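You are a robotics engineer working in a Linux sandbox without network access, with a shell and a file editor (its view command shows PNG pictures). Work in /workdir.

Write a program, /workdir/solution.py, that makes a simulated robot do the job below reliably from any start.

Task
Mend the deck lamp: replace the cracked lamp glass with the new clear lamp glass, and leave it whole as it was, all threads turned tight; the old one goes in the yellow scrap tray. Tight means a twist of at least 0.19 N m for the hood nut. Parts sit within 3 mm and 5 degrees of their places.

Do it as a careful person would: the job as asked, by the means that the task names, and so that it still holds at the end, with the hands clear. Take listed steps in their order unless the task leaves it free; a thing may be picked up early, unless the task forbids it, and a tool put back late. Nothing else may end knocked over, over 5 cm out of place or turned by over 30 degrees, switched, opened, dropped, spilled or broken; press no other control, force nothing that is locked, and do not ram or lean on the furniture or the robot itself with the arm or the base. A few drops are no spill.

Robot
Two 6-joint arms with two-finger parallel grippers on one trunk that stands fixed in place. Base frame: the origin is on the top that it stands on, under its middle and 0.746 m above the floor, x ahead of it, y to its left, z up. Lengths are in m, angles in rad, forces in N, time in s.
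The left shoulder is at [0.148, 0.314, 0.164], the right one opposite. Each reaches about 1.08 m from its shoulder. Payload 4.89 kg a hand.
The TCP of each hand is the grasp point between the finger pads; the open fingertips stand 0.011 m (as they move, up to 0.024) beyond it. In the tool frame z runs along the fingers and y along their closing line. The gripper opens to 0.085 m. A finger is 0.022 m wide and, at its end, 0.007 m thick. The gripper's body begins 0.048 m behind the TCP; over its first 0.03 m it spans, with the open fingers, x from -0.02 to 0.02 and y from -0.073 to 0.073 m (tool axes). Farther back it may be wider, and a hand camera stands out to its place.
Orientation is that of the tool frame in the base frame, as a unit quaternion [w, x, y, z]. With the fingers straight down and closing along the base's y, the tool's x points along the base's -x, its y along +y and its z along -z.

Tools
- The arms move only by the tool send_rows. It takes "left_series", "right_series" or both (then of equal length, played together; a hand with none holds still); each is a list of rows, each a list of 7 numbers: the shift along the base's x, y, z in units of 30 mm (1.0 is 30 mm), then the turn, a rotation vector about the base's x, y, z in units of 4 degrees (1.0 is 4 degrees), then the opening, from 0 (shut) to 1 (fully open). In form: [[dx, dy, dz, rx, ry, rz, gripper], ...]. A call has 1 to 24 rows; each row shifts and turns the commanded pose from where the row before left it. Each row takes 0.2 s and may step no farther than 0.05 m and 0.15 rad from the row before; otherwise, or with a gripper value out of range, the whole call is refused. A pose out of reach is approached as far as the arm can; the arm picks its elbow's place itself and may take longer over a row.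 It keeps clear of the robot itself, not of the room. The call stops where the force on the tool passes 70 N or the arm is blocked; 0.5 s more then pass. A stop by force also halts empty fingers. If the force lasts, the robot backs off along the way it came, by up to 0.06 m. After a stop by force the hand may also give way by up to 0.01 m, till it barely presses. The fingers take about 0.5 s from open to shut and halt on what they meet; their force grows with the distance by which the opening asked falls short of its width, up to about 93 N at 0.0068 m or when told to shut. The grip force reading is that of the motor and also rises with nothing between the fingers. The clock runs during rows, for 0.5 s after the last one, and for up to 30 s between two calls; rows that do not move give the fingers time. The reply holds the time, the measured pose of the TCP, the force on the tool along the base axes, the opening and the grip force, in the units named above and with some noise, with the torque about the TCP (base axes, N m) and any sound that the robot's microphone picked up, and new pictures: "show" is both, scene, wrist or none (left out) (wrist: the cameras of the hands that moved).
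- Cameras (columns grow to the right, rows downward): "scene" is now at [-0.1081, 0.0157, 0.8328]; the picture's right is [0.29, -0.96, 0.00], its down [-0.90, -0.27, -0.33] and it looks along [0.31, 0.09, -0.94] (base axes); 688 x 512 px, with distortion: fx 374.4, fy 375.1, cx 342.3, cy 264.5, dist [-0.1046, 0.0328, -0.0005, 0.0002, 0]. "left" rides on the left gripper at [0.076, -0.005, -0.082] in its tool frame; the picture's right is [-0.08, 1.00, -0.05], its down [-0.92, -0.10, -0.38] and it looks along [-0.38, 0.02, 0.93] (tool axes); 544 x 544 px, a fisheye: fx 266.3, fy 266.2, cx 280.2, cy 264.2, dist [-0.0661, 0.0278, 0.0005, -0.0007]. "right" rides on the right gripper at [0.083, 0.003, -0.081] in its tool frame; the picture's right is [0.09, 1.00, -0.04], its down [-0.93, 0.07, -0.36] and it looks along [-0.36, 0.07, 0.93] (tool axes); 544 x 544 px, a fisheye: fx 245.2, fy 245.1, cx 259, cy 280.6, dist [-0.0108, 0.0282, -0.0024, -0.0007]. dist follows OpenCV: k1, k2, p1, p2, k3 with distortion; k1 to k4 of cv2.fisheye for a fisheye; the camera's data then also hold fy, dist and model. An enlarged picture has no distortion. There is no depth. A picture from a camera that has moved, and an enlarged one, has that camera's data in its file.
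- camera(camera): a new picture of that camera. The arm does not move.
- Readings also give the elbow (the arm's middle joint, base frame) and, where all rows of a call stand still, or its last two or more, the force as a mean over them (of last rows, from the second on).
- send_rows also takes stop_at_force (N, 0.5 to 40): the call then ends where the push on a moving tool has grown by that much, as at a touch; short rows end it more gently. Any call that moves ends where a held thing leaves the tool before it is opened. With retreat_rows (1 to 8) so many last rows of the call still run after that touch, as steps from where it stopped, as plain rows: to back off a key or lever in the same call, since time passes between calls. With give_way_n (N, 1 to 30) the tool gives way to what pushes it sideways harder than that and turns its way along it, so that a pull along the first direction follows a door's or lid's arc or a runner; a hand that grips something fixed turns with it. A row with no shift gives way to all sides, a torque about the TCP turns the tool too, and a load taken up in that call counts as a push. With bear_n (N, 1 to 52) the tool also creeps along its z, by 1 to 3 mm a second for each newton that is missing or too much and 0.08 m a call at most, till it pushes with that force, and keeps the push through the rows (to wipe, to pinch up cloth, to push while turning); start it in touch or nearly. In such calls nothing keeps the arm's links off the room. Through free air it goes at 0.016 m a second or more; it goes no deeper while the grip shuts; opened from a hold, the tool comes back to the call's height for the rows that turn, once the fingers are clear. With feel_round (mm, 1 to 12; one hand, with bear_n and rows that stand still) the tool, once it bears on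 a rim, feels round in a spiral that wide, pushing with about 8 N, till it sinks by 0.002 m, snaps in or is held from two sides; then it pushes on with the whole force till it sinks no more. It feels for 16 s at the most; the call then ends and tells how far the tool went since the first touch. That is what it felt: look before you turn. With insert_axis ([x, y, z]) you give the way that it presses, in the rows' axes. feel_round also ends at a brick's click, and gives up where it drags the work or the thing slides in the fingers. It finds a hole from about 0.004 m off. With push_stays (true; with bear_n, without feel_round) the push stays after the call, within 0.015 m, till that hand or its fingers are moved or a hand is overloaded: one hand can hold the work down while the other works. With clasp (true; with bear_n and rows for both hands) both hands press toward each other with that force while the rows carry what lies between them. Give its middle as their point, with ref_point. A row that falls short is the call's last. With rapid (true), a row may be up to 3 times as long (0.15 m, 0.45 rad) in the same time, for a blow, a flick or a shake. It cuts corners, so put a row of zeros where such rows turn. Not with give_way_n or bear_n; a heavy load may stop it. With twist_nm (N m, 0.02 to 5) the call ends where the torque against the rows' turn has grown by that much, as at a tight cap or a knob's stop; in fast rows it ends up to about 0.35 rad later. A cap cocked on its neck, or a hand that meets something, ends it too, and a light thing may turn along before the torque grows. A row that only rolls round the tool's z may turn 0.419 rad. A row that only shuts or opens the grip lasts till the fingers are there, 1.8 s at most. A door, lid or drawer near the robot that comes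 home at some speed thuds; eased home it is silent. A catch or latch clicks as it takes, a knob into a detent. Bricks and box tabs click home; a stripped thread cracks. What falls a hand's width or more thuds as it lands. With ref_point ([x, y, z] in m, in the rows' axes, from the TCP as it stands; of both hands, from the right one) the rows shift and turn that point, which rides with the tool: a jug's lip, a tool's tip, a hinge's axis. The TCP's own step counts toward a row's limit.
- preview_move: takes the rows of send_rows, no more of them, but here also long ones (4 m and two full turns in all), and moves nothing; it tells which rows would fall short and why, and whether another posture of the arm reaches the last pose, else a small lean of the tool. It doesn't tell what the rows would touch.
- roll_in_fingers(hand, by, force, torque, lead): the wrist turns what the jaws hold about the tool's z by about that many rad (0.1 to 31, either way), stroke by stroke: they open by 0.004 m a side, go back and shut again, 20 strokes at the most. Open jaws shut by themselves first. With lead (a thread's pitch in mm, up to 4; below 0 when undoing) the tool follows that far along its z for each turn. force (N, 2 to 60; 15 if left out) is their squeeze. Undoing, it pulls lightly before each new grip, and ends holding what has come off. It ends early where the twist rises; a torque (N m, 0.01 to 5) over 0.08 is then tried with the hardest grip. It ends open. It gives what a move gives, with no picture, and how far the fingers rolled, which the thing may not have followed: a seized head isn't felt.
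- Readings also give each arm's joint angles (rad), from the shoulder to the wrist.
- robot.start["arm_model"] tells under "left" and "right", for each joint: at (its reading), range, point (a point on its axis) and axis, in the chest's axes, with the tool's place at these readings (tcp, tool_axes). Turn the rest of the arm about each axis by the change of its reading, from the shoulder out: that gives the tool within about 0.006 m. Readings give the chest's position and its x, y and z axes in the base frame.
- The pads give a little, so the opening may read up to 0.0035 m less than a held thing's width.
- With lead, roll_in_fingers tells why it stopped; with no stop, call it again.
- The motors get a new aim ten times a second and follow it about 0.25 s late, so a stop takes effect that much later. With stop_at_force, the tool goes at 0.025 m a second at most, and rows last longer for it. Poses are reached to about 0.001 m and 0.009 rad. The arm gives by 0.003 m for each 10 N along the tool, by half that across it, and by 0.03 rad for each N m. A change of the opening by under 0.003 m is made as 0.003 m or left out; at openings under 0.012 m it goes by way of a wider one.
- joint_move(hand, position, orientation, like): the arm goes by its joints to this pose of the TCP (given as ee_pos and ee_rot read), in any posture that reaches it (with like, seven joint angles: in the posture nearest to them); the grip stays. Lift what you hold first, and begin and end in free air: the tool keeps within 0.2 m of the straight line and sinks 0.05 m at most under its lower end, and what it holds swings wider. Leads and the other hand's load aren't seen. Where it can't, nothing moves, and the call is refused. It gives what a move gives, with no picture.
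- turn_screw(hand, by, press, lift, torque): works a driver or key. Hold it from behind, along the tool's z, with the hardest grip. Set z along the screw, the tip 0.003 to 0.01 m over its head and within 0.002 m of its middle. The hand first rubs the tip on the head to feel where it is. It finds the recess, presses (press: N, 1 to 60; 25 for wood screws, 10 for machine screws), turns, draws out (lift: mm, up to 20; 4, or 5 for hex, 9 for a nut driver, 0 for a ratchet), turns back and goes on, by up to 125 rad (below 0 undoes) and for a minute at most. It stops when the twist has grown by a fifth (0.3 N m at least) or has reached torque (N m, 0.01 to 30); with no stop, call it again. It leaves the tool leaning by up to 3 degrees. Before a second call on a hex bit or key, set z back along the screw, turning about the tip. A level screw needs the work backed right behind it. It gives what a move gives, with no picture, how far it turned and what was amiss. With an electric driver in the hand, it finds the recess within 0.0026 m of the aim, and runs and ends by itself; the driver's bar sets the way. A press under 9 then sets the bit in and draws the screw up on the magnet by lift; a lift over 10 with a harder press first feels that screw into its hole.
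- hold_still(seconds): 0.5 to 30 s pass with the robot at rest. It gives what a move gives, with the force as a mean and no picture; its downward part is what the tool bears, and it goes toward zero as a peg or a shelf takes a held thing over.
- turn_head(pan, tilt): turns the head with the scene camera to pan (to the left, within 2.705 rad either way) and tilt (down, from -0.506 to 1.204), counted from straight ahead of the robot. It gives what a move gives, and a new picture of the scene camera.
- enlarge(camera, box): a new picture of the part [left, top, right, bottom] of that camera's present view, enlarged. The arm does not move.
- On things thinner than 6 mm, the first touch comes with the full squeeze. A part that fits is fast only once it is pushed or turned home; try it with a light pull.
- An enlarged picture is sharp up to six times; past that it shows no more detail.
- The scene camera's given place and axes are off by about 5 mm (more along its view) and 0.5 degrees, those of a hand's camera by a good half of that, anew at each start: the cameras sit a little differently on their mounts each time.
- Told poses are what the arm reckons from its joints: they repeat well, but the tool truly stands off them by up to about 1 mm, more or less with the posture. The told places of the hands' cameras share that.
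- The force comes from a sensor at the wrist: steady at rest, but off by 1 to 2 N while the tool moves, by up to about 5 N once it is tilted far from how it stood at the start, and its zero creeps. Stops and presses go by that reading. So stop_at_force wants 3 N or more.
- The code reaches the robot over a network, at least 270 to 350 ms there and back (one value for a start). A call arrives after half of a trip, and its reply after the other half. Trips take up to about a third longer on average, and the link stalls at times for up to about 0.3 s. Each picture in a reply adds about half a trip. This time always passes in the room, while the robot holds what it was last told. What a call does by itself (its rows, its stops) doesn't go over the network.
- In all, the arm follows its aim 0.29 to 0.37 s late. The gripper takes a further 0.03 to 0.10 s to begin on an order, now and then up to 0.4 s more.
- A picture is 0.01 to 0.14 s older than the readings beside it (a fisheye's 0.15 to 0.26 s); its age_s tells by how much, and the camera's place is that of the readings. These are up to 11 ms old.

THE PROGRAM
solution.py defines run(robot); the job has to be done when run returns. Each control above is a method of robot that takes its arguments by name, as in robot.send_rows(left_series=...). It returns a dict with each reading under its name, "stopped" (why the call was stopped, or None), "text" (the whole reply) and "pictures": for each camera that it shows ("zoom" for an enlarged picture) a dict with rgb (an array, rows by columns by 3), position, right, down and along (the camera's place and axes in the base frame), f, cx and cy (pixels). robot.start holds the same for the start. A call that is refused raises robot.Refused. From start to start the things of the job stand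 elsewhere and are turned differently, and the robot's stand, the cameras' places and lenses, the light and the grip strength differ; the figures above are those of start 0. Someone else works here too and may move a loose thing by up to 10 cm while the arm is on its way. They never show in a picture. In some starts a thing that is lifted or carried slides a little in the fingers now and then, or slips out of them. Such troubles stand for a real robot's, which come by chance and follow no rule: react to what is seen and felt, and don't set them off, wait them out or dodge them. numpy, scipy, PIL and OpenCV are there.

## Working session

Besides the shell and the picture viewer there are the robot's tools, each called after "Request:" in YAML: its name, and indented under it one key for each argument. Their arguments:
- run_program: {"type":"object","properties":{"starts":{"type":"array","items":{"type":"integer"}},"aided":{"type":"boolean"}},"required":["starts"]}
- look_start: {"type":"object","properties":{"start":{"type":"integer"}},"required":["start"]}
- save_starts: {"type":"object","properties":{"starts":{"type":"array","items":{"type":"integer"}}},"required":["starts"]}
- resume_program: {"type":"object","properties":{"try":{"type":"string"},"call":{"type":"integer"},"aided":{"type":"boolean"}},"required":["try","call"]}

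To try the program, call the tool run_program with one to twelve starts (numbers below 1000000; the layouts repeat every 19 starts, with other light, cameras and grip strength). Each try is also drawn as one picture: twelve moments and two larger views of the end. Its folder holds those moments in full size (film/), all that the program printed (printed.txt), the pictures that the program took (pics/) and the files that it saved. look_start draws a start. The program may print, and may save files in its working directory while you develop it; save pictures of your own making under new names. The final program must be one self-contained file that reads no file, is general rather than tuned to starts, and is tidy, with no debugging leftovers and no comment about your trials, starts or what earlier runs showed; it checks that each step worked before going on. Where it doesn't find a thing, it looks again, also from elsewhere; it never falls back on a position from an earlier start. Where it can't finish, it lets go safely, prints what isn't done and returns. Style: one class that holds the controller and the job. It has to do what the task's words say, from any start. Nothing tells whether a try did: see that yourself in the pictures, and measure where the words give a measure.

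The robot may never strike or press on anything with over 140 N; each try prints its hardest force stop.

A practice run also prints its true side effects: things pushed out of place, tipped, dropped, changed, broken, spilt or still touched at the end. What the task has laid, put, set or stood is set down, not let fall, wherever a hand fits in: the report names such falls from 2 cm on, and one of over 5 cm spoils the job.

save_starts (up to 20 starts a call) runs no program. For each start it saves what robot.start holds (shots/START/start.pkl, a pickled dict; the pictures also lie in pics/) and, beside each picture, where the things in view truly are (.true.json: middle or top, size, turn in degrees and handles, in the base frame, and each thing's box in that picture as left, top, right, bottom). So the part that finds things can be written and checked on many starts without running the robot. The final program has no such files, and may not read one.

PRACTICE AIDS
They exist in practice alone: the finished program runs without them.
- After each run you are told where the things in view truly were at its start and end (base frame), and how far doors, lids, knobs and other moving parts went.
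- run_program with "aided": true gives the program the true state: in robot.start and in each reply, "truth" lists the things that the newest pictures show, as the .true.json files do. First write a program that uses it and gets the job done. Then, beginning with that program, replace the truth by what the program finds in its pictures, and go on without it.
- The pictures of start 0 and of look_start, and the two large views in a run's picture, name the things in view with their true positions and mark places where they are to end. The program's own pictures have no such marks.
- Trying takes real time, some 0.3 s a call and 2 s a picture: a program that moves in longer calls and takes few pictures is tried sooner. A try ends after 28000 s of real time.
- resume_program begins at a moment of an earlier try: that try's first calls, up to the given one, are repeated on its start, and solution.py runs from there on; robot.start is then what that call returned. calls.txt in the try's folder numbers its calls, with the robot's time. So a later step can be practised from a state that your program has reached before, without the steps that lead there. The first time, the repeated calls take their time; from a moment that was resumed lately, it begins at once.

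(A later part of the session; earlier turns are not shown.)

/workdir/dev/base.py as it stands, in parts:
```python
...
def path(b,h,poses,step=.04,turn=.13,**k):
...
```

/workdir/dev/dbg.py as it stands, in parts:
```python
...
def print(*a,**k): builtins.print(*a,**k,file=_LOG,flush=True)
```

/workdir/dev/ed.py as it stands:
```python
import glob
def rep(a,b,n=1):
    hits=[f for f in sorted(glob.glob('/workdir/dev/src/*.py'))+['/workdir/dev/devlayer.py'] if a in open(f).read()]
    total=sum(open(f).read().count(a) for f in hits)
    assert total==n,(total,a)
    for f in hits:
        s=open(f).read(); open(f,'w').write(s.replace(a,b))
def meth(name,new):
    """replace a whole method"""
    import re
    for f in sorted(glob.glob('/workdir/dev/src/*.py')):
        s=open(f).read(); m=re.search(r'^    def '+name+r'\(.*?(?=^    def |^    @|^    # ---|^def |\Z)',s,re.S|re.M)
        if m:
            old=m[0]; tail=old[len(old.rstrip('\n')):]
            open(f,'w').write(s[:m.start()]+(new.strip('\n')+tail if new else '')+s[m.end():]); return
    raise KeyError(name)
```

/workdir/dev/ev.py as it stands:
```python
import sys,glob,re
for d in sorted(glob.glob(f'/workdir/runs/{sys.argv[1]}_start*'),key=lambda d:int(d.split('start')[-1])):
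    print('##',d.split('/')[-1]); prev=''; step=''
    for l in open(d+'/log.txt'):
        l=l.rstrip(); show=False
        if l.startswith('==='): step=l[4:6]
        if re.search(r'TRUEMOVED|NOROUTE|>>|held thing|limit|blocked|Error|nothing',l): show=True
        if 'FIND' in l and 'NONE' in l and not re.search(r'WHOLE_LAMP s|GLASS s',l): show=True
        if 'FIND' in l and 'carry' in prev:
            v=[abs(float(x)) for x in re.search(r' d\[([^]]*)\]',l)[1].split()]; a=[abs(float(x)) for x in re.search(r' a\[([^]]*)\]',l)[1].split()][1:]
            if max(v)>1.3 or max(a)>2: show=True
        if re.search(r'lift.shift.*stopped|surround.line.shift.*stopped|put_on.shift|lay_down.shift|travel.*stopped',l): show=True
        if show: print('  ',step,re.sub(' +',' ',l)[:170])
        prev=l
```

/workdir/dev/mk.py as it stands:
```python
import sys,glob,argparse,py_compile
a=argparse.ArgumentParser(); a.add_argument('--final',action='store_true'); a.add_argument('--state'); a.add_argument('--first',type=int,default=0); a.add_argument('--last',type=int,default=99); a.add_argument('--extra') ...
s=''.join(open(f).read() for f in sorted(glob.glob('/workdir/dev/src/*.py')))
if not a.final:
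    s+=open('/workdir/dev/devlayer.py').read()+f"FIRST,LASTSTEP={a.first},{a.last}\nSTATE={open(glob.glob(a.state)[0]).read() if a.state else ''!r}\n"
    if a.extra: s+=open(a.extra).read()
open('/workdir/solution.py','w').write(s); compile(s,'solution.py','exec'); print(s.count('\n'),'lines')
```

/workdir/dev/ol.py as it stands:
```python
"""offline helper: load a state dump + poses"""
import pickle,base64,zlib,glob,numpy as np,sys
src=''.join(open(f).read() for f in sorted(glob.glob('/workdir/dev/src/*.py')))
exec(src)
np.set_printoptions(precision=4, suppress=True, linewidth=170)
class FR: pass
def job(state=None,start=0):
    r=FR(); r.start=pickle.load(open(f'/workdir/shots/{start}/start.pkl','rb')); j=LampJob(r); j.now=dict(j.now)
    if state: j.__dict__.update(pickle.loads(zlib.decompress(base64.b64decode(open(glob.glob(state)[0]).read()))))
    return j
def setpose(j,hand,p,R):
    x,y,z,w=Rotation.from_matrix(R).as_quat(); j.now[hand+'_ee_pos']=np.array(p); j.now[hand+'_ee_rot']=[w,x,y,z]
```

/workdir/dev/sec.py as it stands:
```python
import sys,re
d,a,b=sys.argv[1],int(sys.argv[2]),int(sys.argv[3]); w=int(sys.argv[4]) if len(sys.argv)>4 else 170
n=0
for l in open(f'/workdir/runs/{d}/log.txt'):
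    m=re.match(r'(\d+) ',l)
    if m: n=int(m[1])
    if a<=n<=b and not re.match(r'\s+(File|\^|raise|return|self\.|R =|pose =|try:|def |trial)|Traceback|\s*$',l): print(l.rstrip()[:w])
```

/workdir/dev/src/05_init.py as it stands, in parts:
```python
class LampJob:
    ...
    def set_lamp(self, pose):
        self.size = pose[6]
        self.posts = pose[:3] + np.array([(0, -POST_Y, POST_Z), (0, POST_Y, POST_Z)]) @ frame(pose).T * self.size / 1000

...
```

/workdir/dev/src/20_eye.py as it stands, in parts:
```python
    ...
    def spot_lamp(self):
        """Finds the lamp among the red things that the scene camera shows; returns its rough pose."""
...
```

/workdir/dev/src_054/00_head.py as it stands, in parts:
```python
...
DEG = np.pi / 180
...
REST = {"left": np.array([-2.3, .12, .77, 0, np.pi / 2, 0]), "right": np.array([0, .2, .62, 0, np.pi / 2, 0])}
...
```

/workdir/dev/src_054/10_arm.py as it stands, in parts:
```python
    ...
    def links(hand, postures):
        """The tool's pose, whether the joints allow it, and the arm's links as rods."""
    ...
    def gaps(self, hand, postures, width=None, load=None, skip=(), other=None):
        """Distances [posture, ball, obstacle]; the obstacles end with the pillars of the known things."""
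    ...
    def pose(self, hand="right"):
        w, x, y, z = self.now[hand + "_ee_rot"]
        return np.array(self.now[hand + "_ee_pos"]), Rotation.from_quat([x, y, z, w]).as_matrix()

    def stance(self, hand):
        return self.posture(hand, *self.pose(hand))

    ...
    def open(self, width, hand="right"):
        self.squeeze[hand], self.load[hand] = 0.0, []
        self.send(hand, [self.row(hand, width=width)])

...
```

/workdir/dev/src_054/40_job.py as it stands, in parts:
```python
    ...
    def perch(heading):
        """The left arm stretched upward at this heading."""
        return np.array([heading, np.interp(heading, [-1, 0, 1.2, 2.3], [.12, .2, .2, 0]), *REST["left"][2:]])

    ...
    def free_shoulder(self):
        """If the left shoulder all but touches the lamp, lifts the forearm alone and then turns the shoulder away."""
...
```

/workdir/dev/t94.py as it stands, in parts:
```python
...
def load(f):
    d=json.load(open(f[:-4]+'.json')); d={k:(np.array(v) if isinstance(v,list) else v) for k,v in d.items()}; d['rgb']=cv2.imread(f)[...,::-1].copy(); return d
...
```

View /workdir/runs/062_start118/film.png

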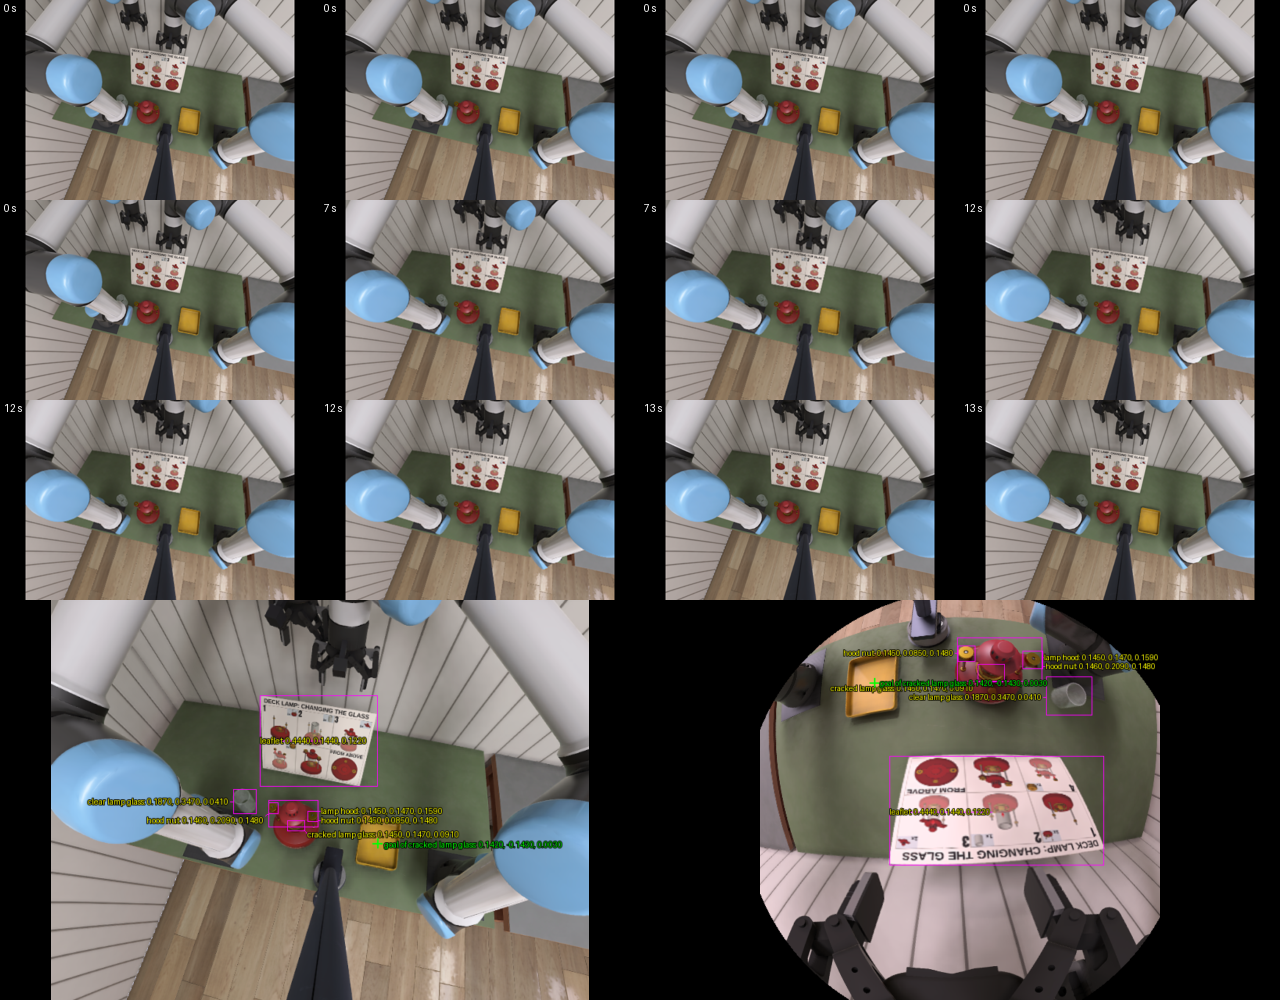

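```bash
cd /workdir/dev && ls ../shots | wc -l; cat > op.py <<'EOF'
from ol import *
import os
S=sorted(int(s) for s in os.listdir('../shots') if os.path.exists(f'../shots/{s}/start.pkl'))
P=[]
for s in S:
    j=job(None,s); P.append([s,*j.pose('left')[0],*j.pose('right')[0],np.linalg.norm(j.pose('left')[0]-j.pose('right')[0])])
P=np.array(P); print(P[:,1:].min(0),P[:,1:].max(0),P[:,1:].mean(0),P[:,1:].std(0),sep='\n'); print(P[np.argsort(P[:,-1])[:10]])
print(P[P[:,0]%19==4]); print(P[P[:,0]%19==0][:6])
EOF
python3 op.py
```

```text
47
[ 0.2538  0.1698  0.168   0.3269 -0.2862  0.1672  0.2559]
[0.6087 0.7834 0.4176 0.5604 0.0817 0.4159 1.084 ]
[ 0.4007  0.4264  0.3191  0.4749 -0.1864  0.2986  0.6317]
[0.0952 0.1699 0.0641 0.0709 0.1395 0.06   0.2446]
[[ 6.      0.513   0.2815  0.3148  0.3832  0.061   0.3161  0.2559]
 [ 4.      0.5133  0.2812  0.3242  0.5604  0.0288  0.3242  0.2568]
 [32.      0.2625  0.2865  0.3669  0.385   0.05    0.3811  0.2667]
 [42.      0.5135  0.2814  0.2715  0.3824  0.0659  0.4159  0.2907]
 [23.      0.2665  0.2823  0.4176  0.3866  0.0339  0.3198  0.2927]
 [13.      0.2664  0.2824  0.3909  0.4679  0.0817  0.3132  0.2948]
 [12.      0.5131  0.2818  0.2724  0.3882  0.0066  0.3472  0.3113]
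 [18.      0.3022  0.3662  0.3757  0.3863  0.0417  0.4113  0.3371]
 [ 8.      0.4613  0.3197  0.312   0.4714 -0.0515  0.4024  0.3822]
 [ 3.      0.5805  0.3779  0.3358  0.5601 -0.0309  0.3441  0.4094]]
[[ 4.      0.5133  0.2812  0.3242  0.5604  0.0288  0.3242  0.2568]
 [23.      0.2665  0.2823  0.4176  0.3866  0.0339  0.3198  0.2927]
 [42.      0.5135  0.2814  0.2715  0.3824  0.0659  0.4159  0.2907]]
[[  0.       0.3851   0.5163   0.3621   0.5134  -0.2819   0.2725   0.8134]
 [ 19.       0.2891   0.7653   0.3051   0.5133  -0.2819   0.3046   1.0709]
 [ 38.       0.4026   0.507    0.3572   0.5132  -0.2823   0.273    0.8014]
 [ 76.       0.3276   0.2859   0.168    0.3269  -0.2862   0.1672   0.5721]
 [ 95.       0.4388   0.4762   0.2895   0.5131  -0.2818   0.29     0.7616]
 [114.       0.3827   0.5594   0.3717   0.5127  -0.2815   0.2728   0.8566]]
```

Request:
save_starts:
  starts: [118,137,156,175,194,213,139,158,177,196,146,165,184,203,145,164,183,147,166,185]

```text
shots/118: start.pkl, pics/000_scene.true.json, pics/000_right.true.json, pics/000_left.true.json
shots/137: start.pkl, pics/000_scene.true.json, pics/000_right.true.json, pics/000_left.true.json
shots/156: start.pkl, pics/000_scene.true.json, pics/000_right.true.json, pics/000_left.true.json
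shots/175: start.pkl, pics/000_scene.true.json, pics/000_right.true.json, pics/000_left.true.json
shots/194: start.pkl, pics/000_scene.true.json, pics/000_right.true.json, pics/000_left.true.json
shots/213: start.pkl, pics/000_scene.true.json, pics/000_right.true.json, pics/000_left.true.json
shots/139: start.pkl, pics/000_scene.true.json, pics/000_right.true.json, pics/000_left.true.json
shots/158: start.pkl, pics/000_scene.true.json, pics/000_right.true.json, pics/000_left.true.json
shots/177: start.pkl, pics/000_scene.true.json, pics/000_right.true.json, pics/000_left.true.json
shots/196: start.pkl, pics/000_scene.true.json, pics/000_right.true.json, pics/000_left.true.json
shots/146: start.pkl, pics/000_scene.true.json, pics/000_right.true.json, pics/000_left.true.json
shots/165: start.pkl, pics/000_scene.true.json, pics/000_right.true.json, pics/000_left.true.json
shots/184: start.pkl, pics/000_scene.true.json, pics/000_right.true.json, pics/000_left.true.json
shots/203: start.pkl, pics/000_scene.true.json, pics/000_right.true.json, pics/000_left.true.json
shots/145: start.pkl, pics/000_scene.true.json, pics/000_right.true.json, pics/000_left.true.json
shots/164: start.pkl, pics/000_scene.true.json, pics/000_right.true.json, pics/000_left.true.json
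shots/183: start.pkl, pics/000_scene.true.json, pics/000_right.true.json, pics/000_left.true.json
shots/147: start.pkl, pics/000_scene.true.json, pics/000_right.true.json, pics/000_left.true.json
shots/166: start.pkl, pics/000_scene.true.json, pics/000_right.true.json, pics/000_left.true.json
shots/185: start.pkl, pics/000_scene.true.json, pics/000_right.true.json, pics/000_left.true.json
```

```bash
cd /workdir/dev && cat > op.py <<'EOF'
from ol import *
import os,json
S=sorted(int(s) for s in os.listdir('../shots') if os.path.exists(f'../shots/{s}/start.pkl'))
def truth(s):
    T={}
    for f in glob.glob(f'../shots/{s}/pics/*.true.json'):
        d=json.load(open(f)); d=d if isinstance(d,list) else next(v for v in d.values() if isinstance(v,list))
        for t in d: T[t['name']]=t
    return T
for s in S:
    o=f'{s:4d} L{s%19:2d} '; bad=False
    for order in (0,1):
        j=job(None,s); T=truth(s); h=T['lamp hood']; sz=h['size'][0]/.1515; lamp=np.array([*h['centre'][:2],0,(h['yaw']+90)*DEG,0,0,sz]); j.set_lamp(lamp)
        def glass():
            if 'clear lamp glass' in T: j.loose['clear glass']=np.array([*T['clear lamp glass']['centre'][:2],.086*sz,0,0,0,sz])
        j.scan_for_glass=glass; res=[]
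        def follow(hand,chain):
            ch=[j.stance(hand),*chain]; P=np.vstack([np.linspace(a,b,12) for a,b in zip(ch,ch[1:])]); g=j.gaps(hand,P)
            res.append((hand[0],g[0,:,1].min(),g[:,:,1].min(),g[:,:,9:].min())); setpose(j,hand,*j.links(hand,ch[-1])[:2])
        j.follow=follow
        def up(hand):
            goal=j.perch(j.stance('left')[0]) if hand=='left' else REST['right']
            chain=np.array([j.stance(hand)]*2+[goal]); chain[0,1:3]=np.maximum(chain[0,1:3],[.26,.48]); chain[1,1:3]=goal[1:3]; follow(hand,chain)
        if order: up('right'); j.free_shoulder(); up('left')
        else: j.free_shoulder(); up('left'); up('right')
        o+=' '.join(f'{h}:{a*1000:.0f}>{b*1000:.0f}/{c*1000:.0f}' for h,a,b,c in res)+'  ||  '; bad|=min(r[2] for r in res)<.05
    if bad: print(o)
EOF
python3 op.py
```

```text
   6 L 6 l:123>-30/14 l:-30>-30/50 r:144>97/249  ||  r:112>110/249 l:400>282/14 l:282>282/50  ||  
 139 L 6 l:151>9/14 l:9>9/50 r:158>130/269  ||  r:140>140/269 l:400>282/14 l:282>282/50  ||  
 158 L 6 l:153>152/14 l:152>21/51 r:133>127/269  ||  r:149>149/269 l:405>389/14 l:389>314/51  ||  
 164 L12 l:139>136/3 l:142>16/20 r:142>99/266  ||  r:128>128/266 l:400>398/3 l:398>329/20  ||  
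 177 L 6 l:125>-29/14 l:-29>-29/50 r:130>100/267  ||  r:114>112/267 l:400>282/14 l:282>282/50  ||  
 184 L13 l:150>136/14 l:138>14/51 r:133>115/275  ||  r:139>138/275 l:400>398/14 l:398>325/51  ||  
 196 L 6 l:141>127/12 l:130>14/48 r:136>112/269  ||  r:130>129/269 l:403>395/12 l:395>320/48  ||  
 213 L 4 l:166>149/11 l:152>41/48 r:127>113/279  ||  r:162>151/279 l:392>392/11 l:410>322/48  ||  
```

```bash
cd /workdir/dev && cat > e14.py <<'EOF'
from ed import *
meth('raise_arms','''
    def raise_arm(self, hand, goal):
        """Lifts a hand up and a little ahead, so that the upper arm does not lean back onto what stands beside it."""
        chain = np.array([self.stance(hand)] * 2 + [goal])
        chain[0, 1:3] = np.maximum(chain[0, 1:3], [.26, .48])
        chain[1, 1:3] = goal[1:3]
        self.follow(hand, chain)

    def raise_arms(self):
        self.raise_arm("right", REST["right"])
        with suppress(RuntimeError):
            self.set_lamp(self.spot_lamp())
        if self.posts is not None:
            self.free_shoulder()
        self.raise_arm("left", self.perch(self.stance("left")[0]))
''')
EOF
python3 e14.py; python3 mk.py; python3 sec.py 062_start116 160 205 130 | grep -v SWING | head -60; python3 sec.py 062_start124 515 545 150
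```

```text
1581 lines
160   FIND NUT r ok 0.88 [142.2 186.7 148.2] a[-4.2 0.0 0.0] s0.919 d[-0.5 0.1 -0.3] err[0.2 -0.3 0.2] y77 t0
  HOLD [-1.791  0.165  0.022 -0.015  2.595  1.771]
162 [375] unscrew.turn r p[143.1 186.4 162.4] y133.1 [ 0.2 -0.3] F[ 3.7 -0.8  0.7] T-0.01 w25.6 g28
163 [380] unscrew.turn r p[142.9 186.4 162.5] y132.8 [ 0.4 -0.2] F[2.7 0.6 0.2] T-0.01 w25.6 g28
164 [384] unscrew.turn r p[143.2 186.4 162.7] y133.0 [ 0.3 -0.2] F[ 4.  -2.2  0.4] T-0.02 w25.6 g23
165 [389] unscrew.turn r p[143.1 186.5 162.8] y133.0 [ 0.2 -0.3] F[ 4.4 -1.   0.5] T-0.01 w24.8 g22
166 [391] unscrew.turn.sight_nut.open r p[143.1 186.4 162.9] y133.4 [ 0.2 -0.3] F[0.6 0.5 0. ] T-0.01 w34.0 g0
167   FIND NUT r ok 0.86 [141.9 187.0 148.3] a[-4.2 0.0 0.0] s0.919 d[-0.3 0.3 -1.0] err[-0.1 -0.0 0.3] y102 t0
169 [394] unscrew r p[141.9 187.2 162.1] y84.9 [-0.  -0.2] F[-0.1  0.1  0.3] T-0.01 w34.0 g0
170 [396] lift r p[142.3 187.1 162.4] y84.9 [ 0.1 -0.1] F[2.  1.  0.6] T-0.02 w24.5 g23
      L [-2.3  1.2 25.3]
171 [397] lift.shift r p[142.0 187.0 165.8] y85.1 [-0.2 -0.2] F[1.1 1.4 0.4] T-0.01 w24.5 g23 stopped in row 4 (right hand): the f
172 [399] lift.line.shift r p[142.5 187.4 162.2] y85.1 [-0.2 -0.2] F[1.4 0.5 0.1] T0.0 w24.5 g23
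173 [400] lift.open r p[141.6 186.7 162.3] y85.1 [-0.2 -0.2] F[-0.1  0.7 -0.1] T0.0 w35.6 g0
  HOLD [-1.792  0.165  0.022 -0.014  2.595  1.773]
174 [401] unscrew.surround.open r p[141.7 186.7 162.3] y85.1 [-0.2 -0.2] F[-0.4  0.8 -0.1] T0.0 w39.6 g0
175 [403] unscrew.surround.travel r p[141.8 186.8 184.7] y95.7 [-0.2 -0. ] F[0.4 1.  0.9] T-0.02 w39.6 g0
176   FIND NUT r ok 0.84 [142.3 186.8 148.3] a[-4.0 0.0 0.0] s0.919 d[0.4 -0.2 5.2] err[0.3 -0.2 0.3] y104 t0
177 [405] unscrew.surround.travel r p[141.4 186.5 182.5] y95.7 [-0.2 -0.1] F[0.4 1.1 0.1] T0.0 w39.6 g0
178 [407] unscrew.surround.line.shift r p[142.5 186.4 161.6] y95.7 [-0.2 -0.1] F[0.6 0.7 0.1] T0.0 w39.6 g0
179   FIND NUT r ok 0.85 [142.7 187.2 148.6] a[-4.0 0.0 0.0] s0.919 d[0.3 0.4 0.3] err[0.7 0.2 0.6] y104 t0
  HOLD [-1.792  0.165  0.022 -0.014  2.595  1.773]
182 [413] unscrew.turn r p[142.6 187.1 162.1] y130.8 [-0.3 -0. ] F[ 0.3  1.4 -0.3] T-0.48 w23.9 g18
183 [417] unscrew.turn r p[142.7 186.9 162.8] y130.6 [-0.1  0. ] F[0.8 0.7 1.1] T-0.58 w23.9 g19
184 [422] unscrew.turn r p[142.8 187.0 163.3] y130.7 [-0.2 -0.1] F[-0.3  2.1  0.3] T-0.53 w23.9 g21
185 [427] unscrew.turn r p[142.9 187.1 163.4] y131.0 [-0.2  0.2] F[-0.2  0.8  3. ] T-0.47 w23.9 g18
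186 [428] unscrew.turn.sight_nut.open r p[142.8 187.1 162.4] y131.5 [-0.3  0.2] F[0.4 0.8 1.1] T-0.01 w33.1 g0
187   FIND NUT r ok 0.84 [142.0 188.1 148.4] a[-4.0 0.0 0.0] s0.919 d[-0.7 0.9 -1.2] err[-0.0 0.1 0.4] y108 t0
189 [431] unscrew r p[141.9 187.6 161.7] y86.7 [0.  0.3] F[0.3 0.5 0.2] T-0.01 w33.1 g0
190 [432] lift r p[142.0 187.7 161.6] y86.5 [0.  0.3] F[0.6 0.4 0.4] T-0.03 w23.9 g19
      L [ 0.9 -2.4 23.9]
191 [434] lift.shift r p[142.0 187.7 161.8] y86.6 [0.  0.3] F[-0.2  1.   0.5] T-0.01 w23.9 g19 stopped in row 3 (right hand): the 
192 [435] lift.line.shift r p[142.0 187.7 161.6] y86.6 [0.  0.3] F[-0.2  1.3  0.3] T-0.01 w23.9 g19
193 [436] lift.open r p[142.0 187.6 161.7] y86.6 [0.  0.3] F[-0.2  1.1  0.3] T-0.02 w35.3 g0
  HOLD [-1.791  0.165  0.022 -0.016  2.598  1.773]
194 [438] unscrew.surround.open r p[142.0 187.6 161.6] y86.6 [0.  0.3] F[-0.2  1.1  0.4] T-0.01 w39.2 g0
195 [439] unscrew.surround.travel r p[142.1 187.9 185.1] y95.8 [ 0.2 -0.1] F[0.  0.3 0.2] T-0.01 w39.2 g0
196   FIND NUT r ok 0.84 [141.7 188.2 148.1] a[-4.0 0.0 0.0] s0.919 d[-0.3 0.1 5.0] err[-0.3 0.2 0.1] y108 t0
197 [441] unscrew.surround.travel r p[142.0 187.8 182.2] y96.3 [ 0.2 -0.1] F[-0.2  1.  -0.2] T0.0 w39.2 g0
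198 [443] unscrew.surround.line.shift r p[142.2 188.5 161.5] y96.3 [ 0.2 -0.1] F[-0.6  0.7 -0.1] T0.01 w39.2 g0
199   FIND NUT r ok 0.85 [141.9 188.1 148.5] a[-4.0 0.0 0.0] s0.919 d[0.2 -0.1 0.4] err[-0.1 0.1 0.5] y108 t0
  HOLD [-1.792  0.165  0.021 -0.018  2.598  1.77 ]
202 [449] unscrew.turn r p[142.2 188.3 161.6] y132.2 [ 0.  -0.3] F[0.5 1.1 0.6] T-0.01 w23.9 g19
203 [453] unscrew.turn r p[142.1 188.0 162.3] y131.8 [-0.  -0.1] F[0.6 0.3 0.2] T-0.01 w23.9 g19
204 [457] unscrew.turn r p[142.1 187.9 162.3] y132.0 [ 0.1 -0.4] F[0.3 1.3 0.6] T0.0 w23.9 g19
205 [461] unscrew.turn r p[142.0 187.9 162.4] y132.2 [ 0.  -0.3] F[0.  0.9 0.5] T-0.01 w23.9 g19
517 [1218] screw_down.screw_down.tighten.tighten r p[160.0 85.5 150.5] y96.8 [-0.2 -0. ] F[ 0.4 -0.5  0.4] T-0.01 w32.0 g0
518 [1224] screw_down.tighten.tighten.roll_tight r p[159.8 85.7 150.5] y80.0 [-0.  -0.2] F[ 0.1 -0.8  0.3] T-0.01 w36.0 g0
519 [1225] tighten.tighten.sight_nut.open r p[159.8 85.7 150.5] y80.0 [-0.  -0.2] F[ 0.1 -0.7  0.4] T0.0 w32.0 g0
520   FIND NUT r ok 0.84 [159.7 85.1 136.8] a[-7.6 0.0 0.0] s0.868 d[0.2 -1.1 0.1] err[-0.3 0.1 -0.2] y30 t0
  HOLD [-1.528  0.16  -0.024 -0.684  2.282 -0.069]
521 [1227] screw_down.screw_down.tighten.tighten r p[159.8 85.7 150.5] y96.3 [ 0.  -0.2] F[ 0.2 -0.1  0.2] T0.02 w32.0 g0
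522 [1240] screw_down.tighten.tighten.roll_tight r p[160.3 85.4 150.6] y91.9 [ 0.2 -0.3] F[ 0.6 -0.5  0.2] T0.0 w34.3 g0 the twist at the wrist rose t
523 [1241] tighten.tighten.sight_nut.open r p[160.3 85.4 150.6] y91.9 [ 0.2 -0.3] F[ 0.5 -0.4  0.2] T0.0 w31.6 g0
524   FIND NUT r ok 0.82 [160.3 81.9 137.0] a[-7.6 0.0 0.0] s0.868 d[0.6 -3.1 0.2] err[0.3 -0.1 -0.0] y24 t0
  HOLD [-1.53   0.16  -0.023 -0.678  2.284 -0.06 ]
525 [1243] screw_down.screw_down.tighten.tighten r p[159.9 82.2 151.2] y96.6 [-0.3  0.2] F[ 0.6 -0.5 -0.1] T-0.01 w31.6 g0
526 [1256] screw_down.tighten.tighten.roll_tight r p[161.5 81.2 151.7] y86.0 [ 0.2 -0. ] F[ 1.  -0.2  0.3] T0.0 w34.3 g0 the twist at the wrist rose t
527 [1257] tighten.tighten.sight_nut.open r p[161.5 81.2 151.7] y86.0 [ 0.2 -0. ] F[ 0.8 -0.2  0.3] T0.0 w31.6 g0
528   FIND NUT r ok 0.82 [161.4 77.9 136.6] a[-7.6 0.0 0.0] s0.868 d[1.2 -4.0 -0.3] err[0.4 -0.1 -0.4] y18 t0
529 [1259] screw_down.screw_down.line.shift r p[160.7 78.3 178.8] y86.0 [0.2 0.1] F[ 0.6  0.  -0.1] T-0.01 w31.6 g0
=== 13 try the right nut once more
530 [1261] try_nut.surround.open r p[160.6 78.3 178.8] y86.0 [0.2 0.1] F[ 0.5 -0.1 -0.2] T-0.01 w38.4 g0
      L [-3.   2.  28.1]
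531 [1263] try_nut.surround.travel r p[145.1 -22.6 179.7] y80.7 [ 0.1 -0.1] F[ 0.1  0.3 -0.2] T0.0 w38.4 g0
532   FIND NUT r NONE 0.17 [143.5 -26.2 133.6] a[-9.3 0.0 0.0] s0.868 d[-1.4 -3.2 -3.5] err[13.5 0.8 -3.4] y13 t0
533 [1268] surround.sight_lamp_again.rest.travel r p[359.5 -285.4 541.5] y-0.1 [ 0.3 -0.1] F[ 0.3 -1.   0.2] T-0.01 w38.4 g0
534 [1270] surround.sight_lamp_again.let_lamp_go.shift l p[98.8 68.0 78.3] y-90.9  F[-1.5 -0.1 -0.6] T0.09 w0.0 g38
535 [1277] sight_lamp_again.let_lamp_go.rest.travel l p[-30.7 147.1 350.3] y-93.7  F[-0.9  0.5 -0.7] T-0.07 w0.0 g38
536 [1282] sight_lamp_again.let_lamp_go.rest.travel l p[-186.6 344.6 690.7] y-131.8  F[-0.2  0.   0.1] T-0.01 w0.0 g37
538   FIND WHOLE_LAMP s ok 0.53 [145.2 24.9 -0.2] a[-17.0 0.0 0.0] s0.878 d[3.2 -3.8 0.0]
539 [1285] try_nut.surround.open r p[359.8 -285.6 541.7] y0.0 [ 0.2 -0.3] F[-0.  -0.5 -0.2] T-0.01 w38.4 g0
540 [1289] try_nut.surround.travel r p[129.0 -27.0 179.1] y72.8 [0.1 0.1] F[ 0.3 -0.5  0.6] T-0.01 w38.4 g0
541   FIND NUT r ok 0.87 [130.4 -27.1 136.8] a[-17.0 0.0 0.0] s0.868 d[1.0 -0.1 -0.3] err[0.4 -0.1 -0.2] y13 t0
542 [1291] try_nut.surround.travel r p[129.8 -26.8 171.0] y73.3 [-0.1  0.2] F[ 0.2 -0.5 -0.2] T0.01 w38.4 g0
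543 [1293] try_nut.surround.line.shift r p[129.8 -26.9 151.0] y73.3 [-0.1  0.2] F[0.4 0.  0.5] T0.0 w38.4 g0
544   FIND NUT r ok 0.84 [130.1 -27.2 136.7] a[-17.0 0.0 0.0] s0.868 d[-0.2 -0.1 -0.1] err[0.1 -0.2 -0.3] y13 t0
  SWING [ 26. 122.]
```

Request:
run_program:
  starts: [118,177,164,129,130,131,132,134,135,136,138,140]
  aided: true

```text
start 118: the program ran to its end; ended at 1211 s after 529 calls; force stops 0; side effects: none; picture: runs/064_start118/film.png
truly, at the start (base frame, m): clear lamp glass middle [0.187, 0.347, 0.041], turned -91.0 degrees; lamp hood middle [0.145, 0.147, 0.159], turned -91.0 degrees; hood nut middle [0.146, 0.209, 0.148], turned -91.0 degrees; hood nut middle [0.145, 0.085, 0.148], turned -91.0 degrees; cracked lamp glass middle [0.145, 0.147, 0.091], turned -91.0 degrees; yellow scrap tray top [0.142, -0.143, 0.003], turned -91.0 degrees; leaflet middle [0.444, 0.144, 0.122], turned -91.0 degrees; deck lamp middle [0.145, 0.147, 0.076], turned -91.0 degrees
truly, at the end (base frame, m): clear lamp glass middle [0.146, 0.146, 0.091], turned -121.0 degrees; lamp hood middle [0.146, 0.145, 0.159], turned -91.0 degrees; hood nut middle [0.147, 0.208, 0.148], turned -154.0 degrees; hood nut middle [0.145, 0.083, 0.148], turned 122.0 degrees; cracked lamp glass middle [0.142, -0.144, 0.046], turned -89.0 degrees; yellow scrap tray top [0.14, -0.143, 0.003], turned -89.0 degrees
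The lamp is mended and the cracked glass is in the tray.

start 177: the program ran to its end; ended at 1221 s after 541 calls; force stops 0; side effects: none; picture: runs/064_start177/film.png
truly, at the start (base frame, m): clear lamp glass middle [0.172, 0.339, 0.04], turned -89.0 degrees; lamp hood middle [0.134, 0.138, 0.158], turned -89.0 degrees; hood nut middle [0.133, 0.201, 0.147], turned -89.0 degrees; hood nut middle [0.135, 0.076, 0.147], turned -89.0 degrees; cracked lamp glass middle [0.134, 0.138, 0.089], turned -89.0 degrees; yellow scrap tray top [0.138, -0.152, 0.0], turned -89.0 degrees; leaflet middle [0.433, 0.142, 0.13], turned -89.0 degrees; deck lamp middle [0.134, 0.138, 0.075], turned -89.0 degrees
truly, at the end (base frame, m): clear lamp glass middle [0.135, 0.135, 0.089], turned -117.0 degrees; lamp hood middle [0.135, 0.134, 0.158], turned -91.0 degrees; hood nut middle [0.136, 0.197, 0.147], turned 58.0 degrees; hood nut middle [0.133, 0.072, 0.147], turned -59.0 degrees; cracked lamp glass middle [0.136, -0.152, 0.044], turned -90.0 degrees; yellow scrap tray top [0.138, -0.152, 0.0], turned -89.0 degrees
The lamp is mended and the cracked glass is in the tray.

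start 164: the program ran to its end; ended at 1323 s after 556 calls; force stops 0; side effects: none; picture: runs/064_start164/film.png
truly, at the start (base frame, m): clear lamp glass middle [0.107, 0.297, 0.033], turned -59.0 degrees; lamp hood middle [0.136, 0.151, 0.136], turned -89.0 degrees; hood nut middle [0.135, 0.205, 0.127], turned -89.0 degrees; hood nut middle [0.138, 0.096, 0.127], turned -89.0 degrees; cracked lamp glass middle [0.136, 0.151, 0.076], turned -89.0 degrees; yellow scrap tray top [0.089, -0.147, -0.001], turned -83.0 degrees; leaflet middle [0.47, 0.209, 0.118], turned -107.0 degrees; deck lamp middle [0.136, 0.151, 0.064], turned -89.0 degrees
truly, at the end (base frame, m): clear lamp glass middle [0.139, 0.142, 0.076], turned -112.0 degrees; lamp hood middle [0.14, 0.142, 0.136], turned -96.0 degrees; hood nut middle [0.147, 0.197, 0.127], turned 122.0 degrees; hood nut middle [0.134, 0.088, 0.127], turned 67.0 degrees; cracked lamp glass middle [0.088, -0.148, 0.037], turned -60.0 degrees; yellow scrap tray top [0.089, -0.147, -0.001], turned -83.0 degrees
The lamp is mended and the cracked glass is in the tray.

start 129: the program ran to its end; ended at 1353 s after 636 calls; force stops 0; side effects: none; picture: runs/064_start129/film.png
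truly, at the start (base frame, m): clear lamp glass middle [0.183, 0.341, 0.037], turned -100.0 degrees; lamp hood middle [0.108, 0.149, 0.144], turned -92.0 degrees; hood nut middle [0.11, 0.205, 0.134], turned -92.0 degrees; hood nut middle [0.107, 0.093, 0.134], turned -92.0 degrees; cracked lamp glass middle [0.108, 0.149, 0.082], turned -92.0 degrees; yellow scrap tray top [0.082, -0.152, 0.003], turned -79.0 degrees; leaflet middle [0.375, 0.19, 0.122], turned -100.0 degrees; deck lamp middle [0.108, 0.149, 0.069], turned -92.0 degrees
truly, at the end (base frame, m): clear lamp glass middle [0.111, 0.147, 0.082], turned -132.0 degrees; lamp hood middle [0.111, 0.147, 0.144], turned -91.0 degrees; hood nut middle [0.112, 0.203, 0.134], turned -54.0 degrees; hood nut middle [0.109, 0.09, 0.134], turned 14.0 degrees; cracked lamp glass middle [0.076, -0.156, 0.042], turned -61.0 degrees; yellow scrap tray top [0.082, -0.152, 0.003], turned -79.0 degrees
The lamp is mended and the cracked glass is in the tray.

start 130: the program ran to its end; ended at 1246 s after 561 calls; force stops 0; side effects: none; picture: runs/064_start130/film.png
truly, at the start (base frame, m): clear lamp glass middle [0.213, 0.354, 0.032], turned -76.0 degrees; lamp hood middle [0.092, 0.139, 0.141], turned -91.0 degrees; hood nut middle [0.093, 0.197, 0.131], turned -91.0 degrees; hood nut middle [0.091, 0.081, 0.131], turned -91.0 degrees; cracked lamp glass middle [0.092, 0.138, 0.078], turned -91.0 degrees; yellow scrap tray top [0.184, -0.104, -0.003], turned -82.0 degrees; leaflet middle [0.39, 0.279, 0.119], turned -99.0 degrees
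truly, at the end (base frame, m): clear lamp glass middle [0.101, 0.123, 0.078], turned -93.0 degrees; lamp hood middle [0.101, 0.122, 0.141], turned -93.0 degrees; hood nut middle [0.104, 0.181, 0.131], turned -105.0 degrees; hood nut middle [0.099, 0.066, 0.131], turned -161.0 degrees; cracked lamp glass middle [0.199, -0.1, 0.037], turned -99.0 degrees; yellow scrap tray top [0.184, -0.104, -0.003], turned -82.0 degrees
The lamp is mended and the cracked glass is in the tray.

start 131: the program ran to its end; ended at 1052 s after 490 calls; force stops 0; side effects: none; picture: runs/064_start131/film.png
truly, at the start (base frame, m): clear lamp glass middle [0.211, 0.318, 0.036], turned -94.0 degrees; lamp hood middle [0.156, 0.121, 0.154], turned -94.0 degrees; hood nut middle [0.161, 0.184, 0.143], turned -94.0 degrees; hood nut middle [0.151, 0.059, 0.143], turned -94.0 degrees; cracked lamp glass middle [0.156, 0.121, 0.086], turned -94.0 degrees; yellow scrap tray top [0.135, -0.168, -0.003], turned -94.0 degrees; leaflet middle [0.454, 0.099, 0.123], turned -94.0 degrees; deck lamp middle [0.156, 0.121, 0.071], turned -94.0 degrees
truly, at the end (base frame, m): clear lamp glass middle [0.157, 0.12, 0.086], turned -95.0 degrees; lamp hood middle [0.158, 0.121, 0.154], turned -94.0 degrees; hood nut middle [0.162, 0.182, 0.143], turned -79.0 degrees; hood nut middle [0.154, 0.058, 0.143], turned 120.0 degrees; cracked lamp glass middle [0.131, -0.165, 0.04], turned -119.0 degrees; yellow scrap tray top [0.135, -0.168, -0.003], turned -94.0 degrees
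The lamp is mended and the cracked glass is in the tray.

start 132: the program ran to its end; ended at 1071 s after 487 calls; force stops 0; side effects: none; picture: runs/064_start132/film.png
truly, at the start (base frame, m): clear lamp glass middle [0.196, 0.318, 0.038], turned -94.0 degrees; lamp hood middle [0.142, 0.121, 0.156], turned -94.0 degrees; hood nut middle [0.147, 0.183, 0.145], turned -94.0 degrees; hood nut middle [0.138, 0.059, 0.145], turned -94.0 degrees; cracked lamp glass middle [0.142, 0.121, 0.088], turned -94.0 degrees; yellow scrap tray top [0.121, -0.168, 0.0], turned -94.0 degrees; leaflet middle [0.44, 0.1, 0.122], turned -94.0 degrees; deck lamp middle [0.142, 0.121, 0.073], turned -94.0 degrees
truly, at the end (base frame, m): clear lamp glass middle [0.144, 0.12, 0.088], turned -98.0 degrees; lamp hood middle [0.144, 0.12, 0.156], turned -94.0 degrees; hood nut middle [0.148, 0.182, 0.145], turned -100.0 degrees; hood nut middle [0.139, 0.058, 0.145], turned 69.0 degrees; cracked lamp glass middle [0.132, -0.174, 0.042], turned -120.0 degrees; yellow scrap tray top [0.121, -0.168, 0.0], turned -94.0 degrees
The lamp is mended and the cracked glass is in the tray.

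start 134: the program ran to its end; ended at 1106 s after 483 calls; force stops 0; side effects: none; picture: runs/064_start134/film.png
truly, at the start (base frame, m): clear lamp glass middle [0.157, 0.331, 0.039], turned -136.0 degrees; lamp hood middle [0.164, 0.126, 0.151], turned -96.0 degrees; hood nut middle [0.171, 0.185, 0.14], turned -96.0 degrees; hood nut middle [0.157, 0.067, 0.14], turned -96.0 degrees; cracked lamp glass middle [0.164, 0.126, 0.086], turned -96.0 degrees; yellow scrap tray top [0.168, -0.135, 0.002], turned -78.0 degrees; deck lamp middle [0.164, 0.126, 0.072], turned -96.0 degrees; leaflet middle [0.491, 0.193, 0.133], turned -100.0 degrees
truly, at the end (base frame, m): clear lamp glass middle [0.168, 0.125, 0.086], turned -173.0 degrees; lamp hood middle [0.168, 0.126, 0.151], turned -96.0 degrees; hood nut middle [0.175, 0.184, 0.14], turned -11.0 degrees; hood nut middle [0.162, 0.066, 0.14], turned -82.0 degrees; cracked lamp glass middle [0.173, -0.137, 0.043], turned -89.0 degrees; yellow scrap tray top [0.168, -0.135, 0.002], turned -78.0 degrees
The lamp is mended and the cracked glass is in the tray.

start 135: the program ran to its end; ended at 1082 s after 460 calls; force stops 0; side effects: none; picture: runs/064_start135/film.png
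truly, at the start (base frame, m): clear lamp glass middle [0.262, 0.318, 0.037], turned -65.0 degrees; lamp hood middle [0.137, 0.129, 0.146], turned -94.0 degrees; hood nut middle [0.142, 0.187, 0.136], turned -94.0 degrees; hood nut middle [0.133, 0.072, 0.136], turned -94.0 degrees; cracked lamp glass middle [0.137, 0.129, 0.083], turned -94.0 degrees; yellow scrap tray top [0.177, -0.057, 0.002], turned -97.0 degrees; leaflet middle [0.427, 0.07, 0.14], turned -102.0 degrees; scrap tray middle [0.177, -0.057, 0.014], turned -97.0 degrees; deck lamp middle [0.137, 0.129, 0.07], turned -94.0 degrees
truly, at the end (base frame, m): clear lamp glass middle [0.137, 0.125, 0.083], turned -74.0 degrees; lamp hood middle [0.137, 0.125, 0.146], turned -99.0 degrees; hood nut middle [0.146, 0.181, 0.136], turned -15.0 degrees; hood nut middle [0.127, 0.068, 0.136], turned -160.0 degrees; cracked lamp glass middle [0.176, -0.056, 0.042], turned -90.0 degrees; yellow scrap tray top [0.177, -0.057, 0.002], turned -97.0 degrees
The lamp is mended and the cracked glass is in the tray.

start 136: the program ran to its end; ended at 1045 s after 459 calls; force stops 0; side effects: none; picture: runs/064_start136/film.png
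truly, at the start (base frame, m): clear lamp glass middle [0.142, 0.208, 0.04], turned -124.0 degrees; lamp hood middle [0.137, 0.054, 0.154], turned -91.0 degrees; hood nut middle [0.138, 0.115, 0.143], turned -91.0 degrees; hood nut middle [0.137, -0.006, 0.143], turned -91.0 degrees; cracked lamp glass middle [0.137, 0.054, 0.088], turned -91.0 degrees; yellow scrap tray top [0.095, -0.238, 0.003], turned -105.0 degrees; leaflet middle [0.476, 0.133, 0.123], turned -91.0 degrees; deck lamp middle [0.137, 0.054, 0.074], turned -91.0 degrees
truly, at the end (base frame, m): clear lamp glass middle [0.139, 0.054, 0.088], turned -154.0 degrees; lamp hood middle [0.139, 0.054, 0.154], turned -91.0 degrees; hood nut middle [0.139, 0.115, 0.143], turned 11.0 degrees; hood nut middle [0.138, -0.006, 0.143], turned -37.0 degrees; cracked lamp glass middle [0.069, -0.204, 0.044], turned -70.0 degrees; yellow scrap tray top [0.095, -0.238, 0.003], turned -105.0 degrees
The lamp is mended and the cracked glass is in the tray.

start 138: the program ran to its end; ended at 1092 s after 515 calls; force stops 0; side effects: none; picture: runs/064_start138/film.png
truly, at the start (base frame, m): clear lamp glass middle [0.076, 0.186, 0.034], turned -101.0 degrees; lamp hood middle [0.142, 0.046, 0.141], turned -94.0 degrees; hood nut middle [0.147, 0.103, 0.131], turned -94.0 degrees; hood nut middle [0.138, -0.011, 0.131], turned -94.0 degrees; cracked lamp glass middle [0.142, 0.046, 0.079], turned -94.0 degrees; yellow scrap tray top [0.124, -0.188, -0.001], turned -88.0 degrees; leaflet middle [0.372, 0.068, 0.126], turned -100.0 degrees
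truly, at the end (base frame, m): clear lamp glass middle [0.139, 0.04, 0.079], turned -113.0 degrees; lamp hood middle [0.139, 0.039, 0.141], turned -102.0 degrees; hood nut middle [0.152, 0.095, 0.131], turned 161.0 degrees; hood nut middle [0.128, -0.016, 0.131], turned -173.0 degrees; cracked lamp glass middle [0.128, -0.184, 0.038], turned -61.0 degrees; yellow scrap tray top [0.124, -0.188, -0.001], turned -88.0 degrees
The lamp is mended and the cracked glass is in the tray.

start 140: the program ran to its end; ended at 1103 s after 494 calls; force stops 0; side effects: none; picture: runs/064_start140/film.png
truly, at the start (base frame, m): clear lamp glass middle [0.075, 0.229, 0.033], turned -85.0 degrees; lamp hood middle [0.138, 0.04, 0.135], turned -94.0 degrees; hood nut middle [0.142, 0.094, 0.125], turned -94.0 degrees; hood nut middle [0.134, -0.014, 0.125], turned -94.0 degrees; cracked lamp glass middle [0.138, 0.04, 0.076], turned -94.0 degrees; yellow scrap tray top [0.057, -0.234, -0.001], turned -96.0 degrees; leaflet middle [0.345, 0.145, 0.124], turned -91.0 degrees
truly, at the end (base frame, m): clear lamp glass middle [0.141, 0.037, 0.076], turned 180.0 degrees; lamp hood middle [0.14, 0.038, 0.135], turned -96.0 degrees; hood nut middle [0.146, 0.091, 0.125], turned -120.0 degrees; hood nut middle [0.135, -0.016, 0.125], turned 163.0 degrees; cracked lamp glass middle [0.021, -0.208, 0.036], turned -119.0 degrees
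The lamp is mended and the cracked glass is in the tray.
```

```bash
cd /workdir/dev; python3 ev.py 063 | grep -v "FIND.* s NONE\|HOODED_LAMP r NONE" | cut -c1-150 | head -70
```

```text
(no output)
```

```bash
cd /workdir/dev; ls -d ../runs/06[2-9]* | tr '\n' ' '; ls -l --time-style=full-iso ../runs/062_start116/log.txt ../runs/064_start118/log.txt ../runs/064_start140/log.txt; python3 ev.py 064 | grep -v "FIND.* s NONE\|HOODED_LAMP r NONE" | cut -c1-150 | head -70
```

```text
../runs/062_start116 ../runs/062_start117 ../runs/062_start118 ../runs/062_start119 ../runs/062_start120 ../runs/062_start121 ../runs/062_start122 ../runs/062_start124 ../runs/062_start125 ../runs/062_start126 ../runs/062_start127 ../runs/062_start128 ../runs/064_start118 ../runs/064_start129 ../runs/064_start130 ../runs/064_start131 ../runs/064_start132 ../runs/064_start134 ../runs/064_start135 ../runs/064_start136 ../runs/064_start138 ../runs/064_start140 ../runs/064_start164 ../runs/064_start177 -rw-r--r-- 1 agent agent 54020 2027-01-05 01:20:06.224713124 +0000 ../runs/062_start116/log.txt
-rw-r--r-- 1 agent agent 56901 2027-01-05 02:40:22.434818951 +0000 ../runs/064_start118/log.txt
-rw-r--r-- 1 agent agent 53527 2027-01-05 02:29:50.346657747 +0000 ../runs/064_start140/log.txt
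## 064_start118
   6  217 FIND HOOD r ok 0.62 [344.1 -160.3 33.7] a[-32.3 -0.4 -0.2] s0.999 d[0.4 -0.5 -3.4] err[0.1 -0.3 -0.8] y-123 t0
   7  237 [540] lay_down.shift r p[143.4 -141.9 135.3] y89.7 [ 0.5 -15.2] F[-0.8 -0.4 -1.7] T0.02 w58.8 g18
   10 282 [635] put_on.put_on.carry.travel r p[288.8 -2.0 197.3] y164.8 [0. 0.3] F[-1.3 -0.8 0.1] T0.01 w32.8 g0 stopped in row 13 (right hand): the h
   10  >> heard: thud
   10  TRUEMOVED lamp hood [ 0.343 -0.16 0.031] [ 0.272 -0.075 0.031]
## 064_start129
## 064_start130
   2   TRUEMOVED lamp hood [0.092 0.139 0.141] [0.1 0.127 0.141]
   2   TRUEMOVED cracked lamp glass [0.092 0.138 0.078] [0.1 0.125 0.078]
   2   TRUEMOVED deck lamp [0.092 0.139 0.065] [0.1 0.127 0.065]
   9  295 FIND GLASS r ok 0.75 [100.5 124.6 172.2] a[-91.1 0.0 0.1] s0.916 d[-0.4 0.1 -5.4] err[0.5 0.6 0.2] y-91 t0
## 064_start131
   6  200 FIND HOOD r NONE 0.40 [328.2 -193.5 25.4] a[-64.5 -0.8 -1.7] s0.994 d[0.8 -1.1 -6.2] err[1.2 -0.5 -0.4] y-157 t0
   10 257 [535] put_on.put_on.carry.travel r p[316.8 -173.2 180.8] y129.1 [ 0.1 -0. ] F[ 1. 0.1 -0.4] T0.01 w33.6 g0 stopped in row 6 (right hand): th
   10  >> heard: thud
   10  TRUEMOVED lamp hood [ 0.327 -0.192 0.026] [ 0.306 -0.217 0.026]
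## 064_start132
   11 266 FIND NUT r NONE 0.11 [205.1 -18.3 17.6] a[-89.8 0.0 0.0] s0.993 d[5.2 -2.2 6.4] err[-3.9 -54.3 7.6] y-34 t0
   12 380 [831] lift.shift r p[264.5 16.9 43.9] y90.1 [-0.2 -0. ] F[ 1.3 -0.1 -1.5] T-0.01 w23.2 g0 stopped in row 2 (right hand): the held thing left
## 064_start134
## 064_start135
## 064_start136
## 064_start138
## 064_start140
   9   TRUEMOVED clear lamp glass [0.075 0.229 0.033] [0.034 0.139 0.033]
   9  234 FIND GLASS r NONE 0.08 [62.6 224.1 78.7] a[-4.2 0.0 0.0] s0.863 d[-10.5 -4.8 9.0] err[28.6 85.1 8.7] y-85 t0
## 064_start164
## 064_start177
   9  265 [591] put_on.put_on.shift r p[134.7 136.9 183.7] y90.0 [-0.3 0.2] F[ 0.4 0.7 -0.9] T-0.03 w58.8 g22
   9  267 FIND GLASS r ok 0.75 [134.7 138.0 191.1] a[-90.0 -0.3 -0.1] s1.004 d[0.2 1.4 -2.5] err[0.7 0.0 0.1] y-116 t1
   11 318 [692] put_on.put_on.shift r p[135.0 73.1 218.7] y90.2 [-0.7 -0.2] F[ 1. 0.3 -0.8] T-0.02 w27.6 g30
   12 415 [924] lift.shift r p[264.5 47.8 44.6] y90.0 [ 0.1 -0.2] F[ 0.6 -0.2 -0.5] T-0.01 w21.2 g0 stopped in row 2 (right hand): the held thing left
   12 423 FIND NUT r NONE 0.05 [266.1 45.5 17.4] a[-90.0 0.0 0.0] s1.004 d[3.0 -0.5 6.3] err[5.1 52.5 6.4] y143 t0
```

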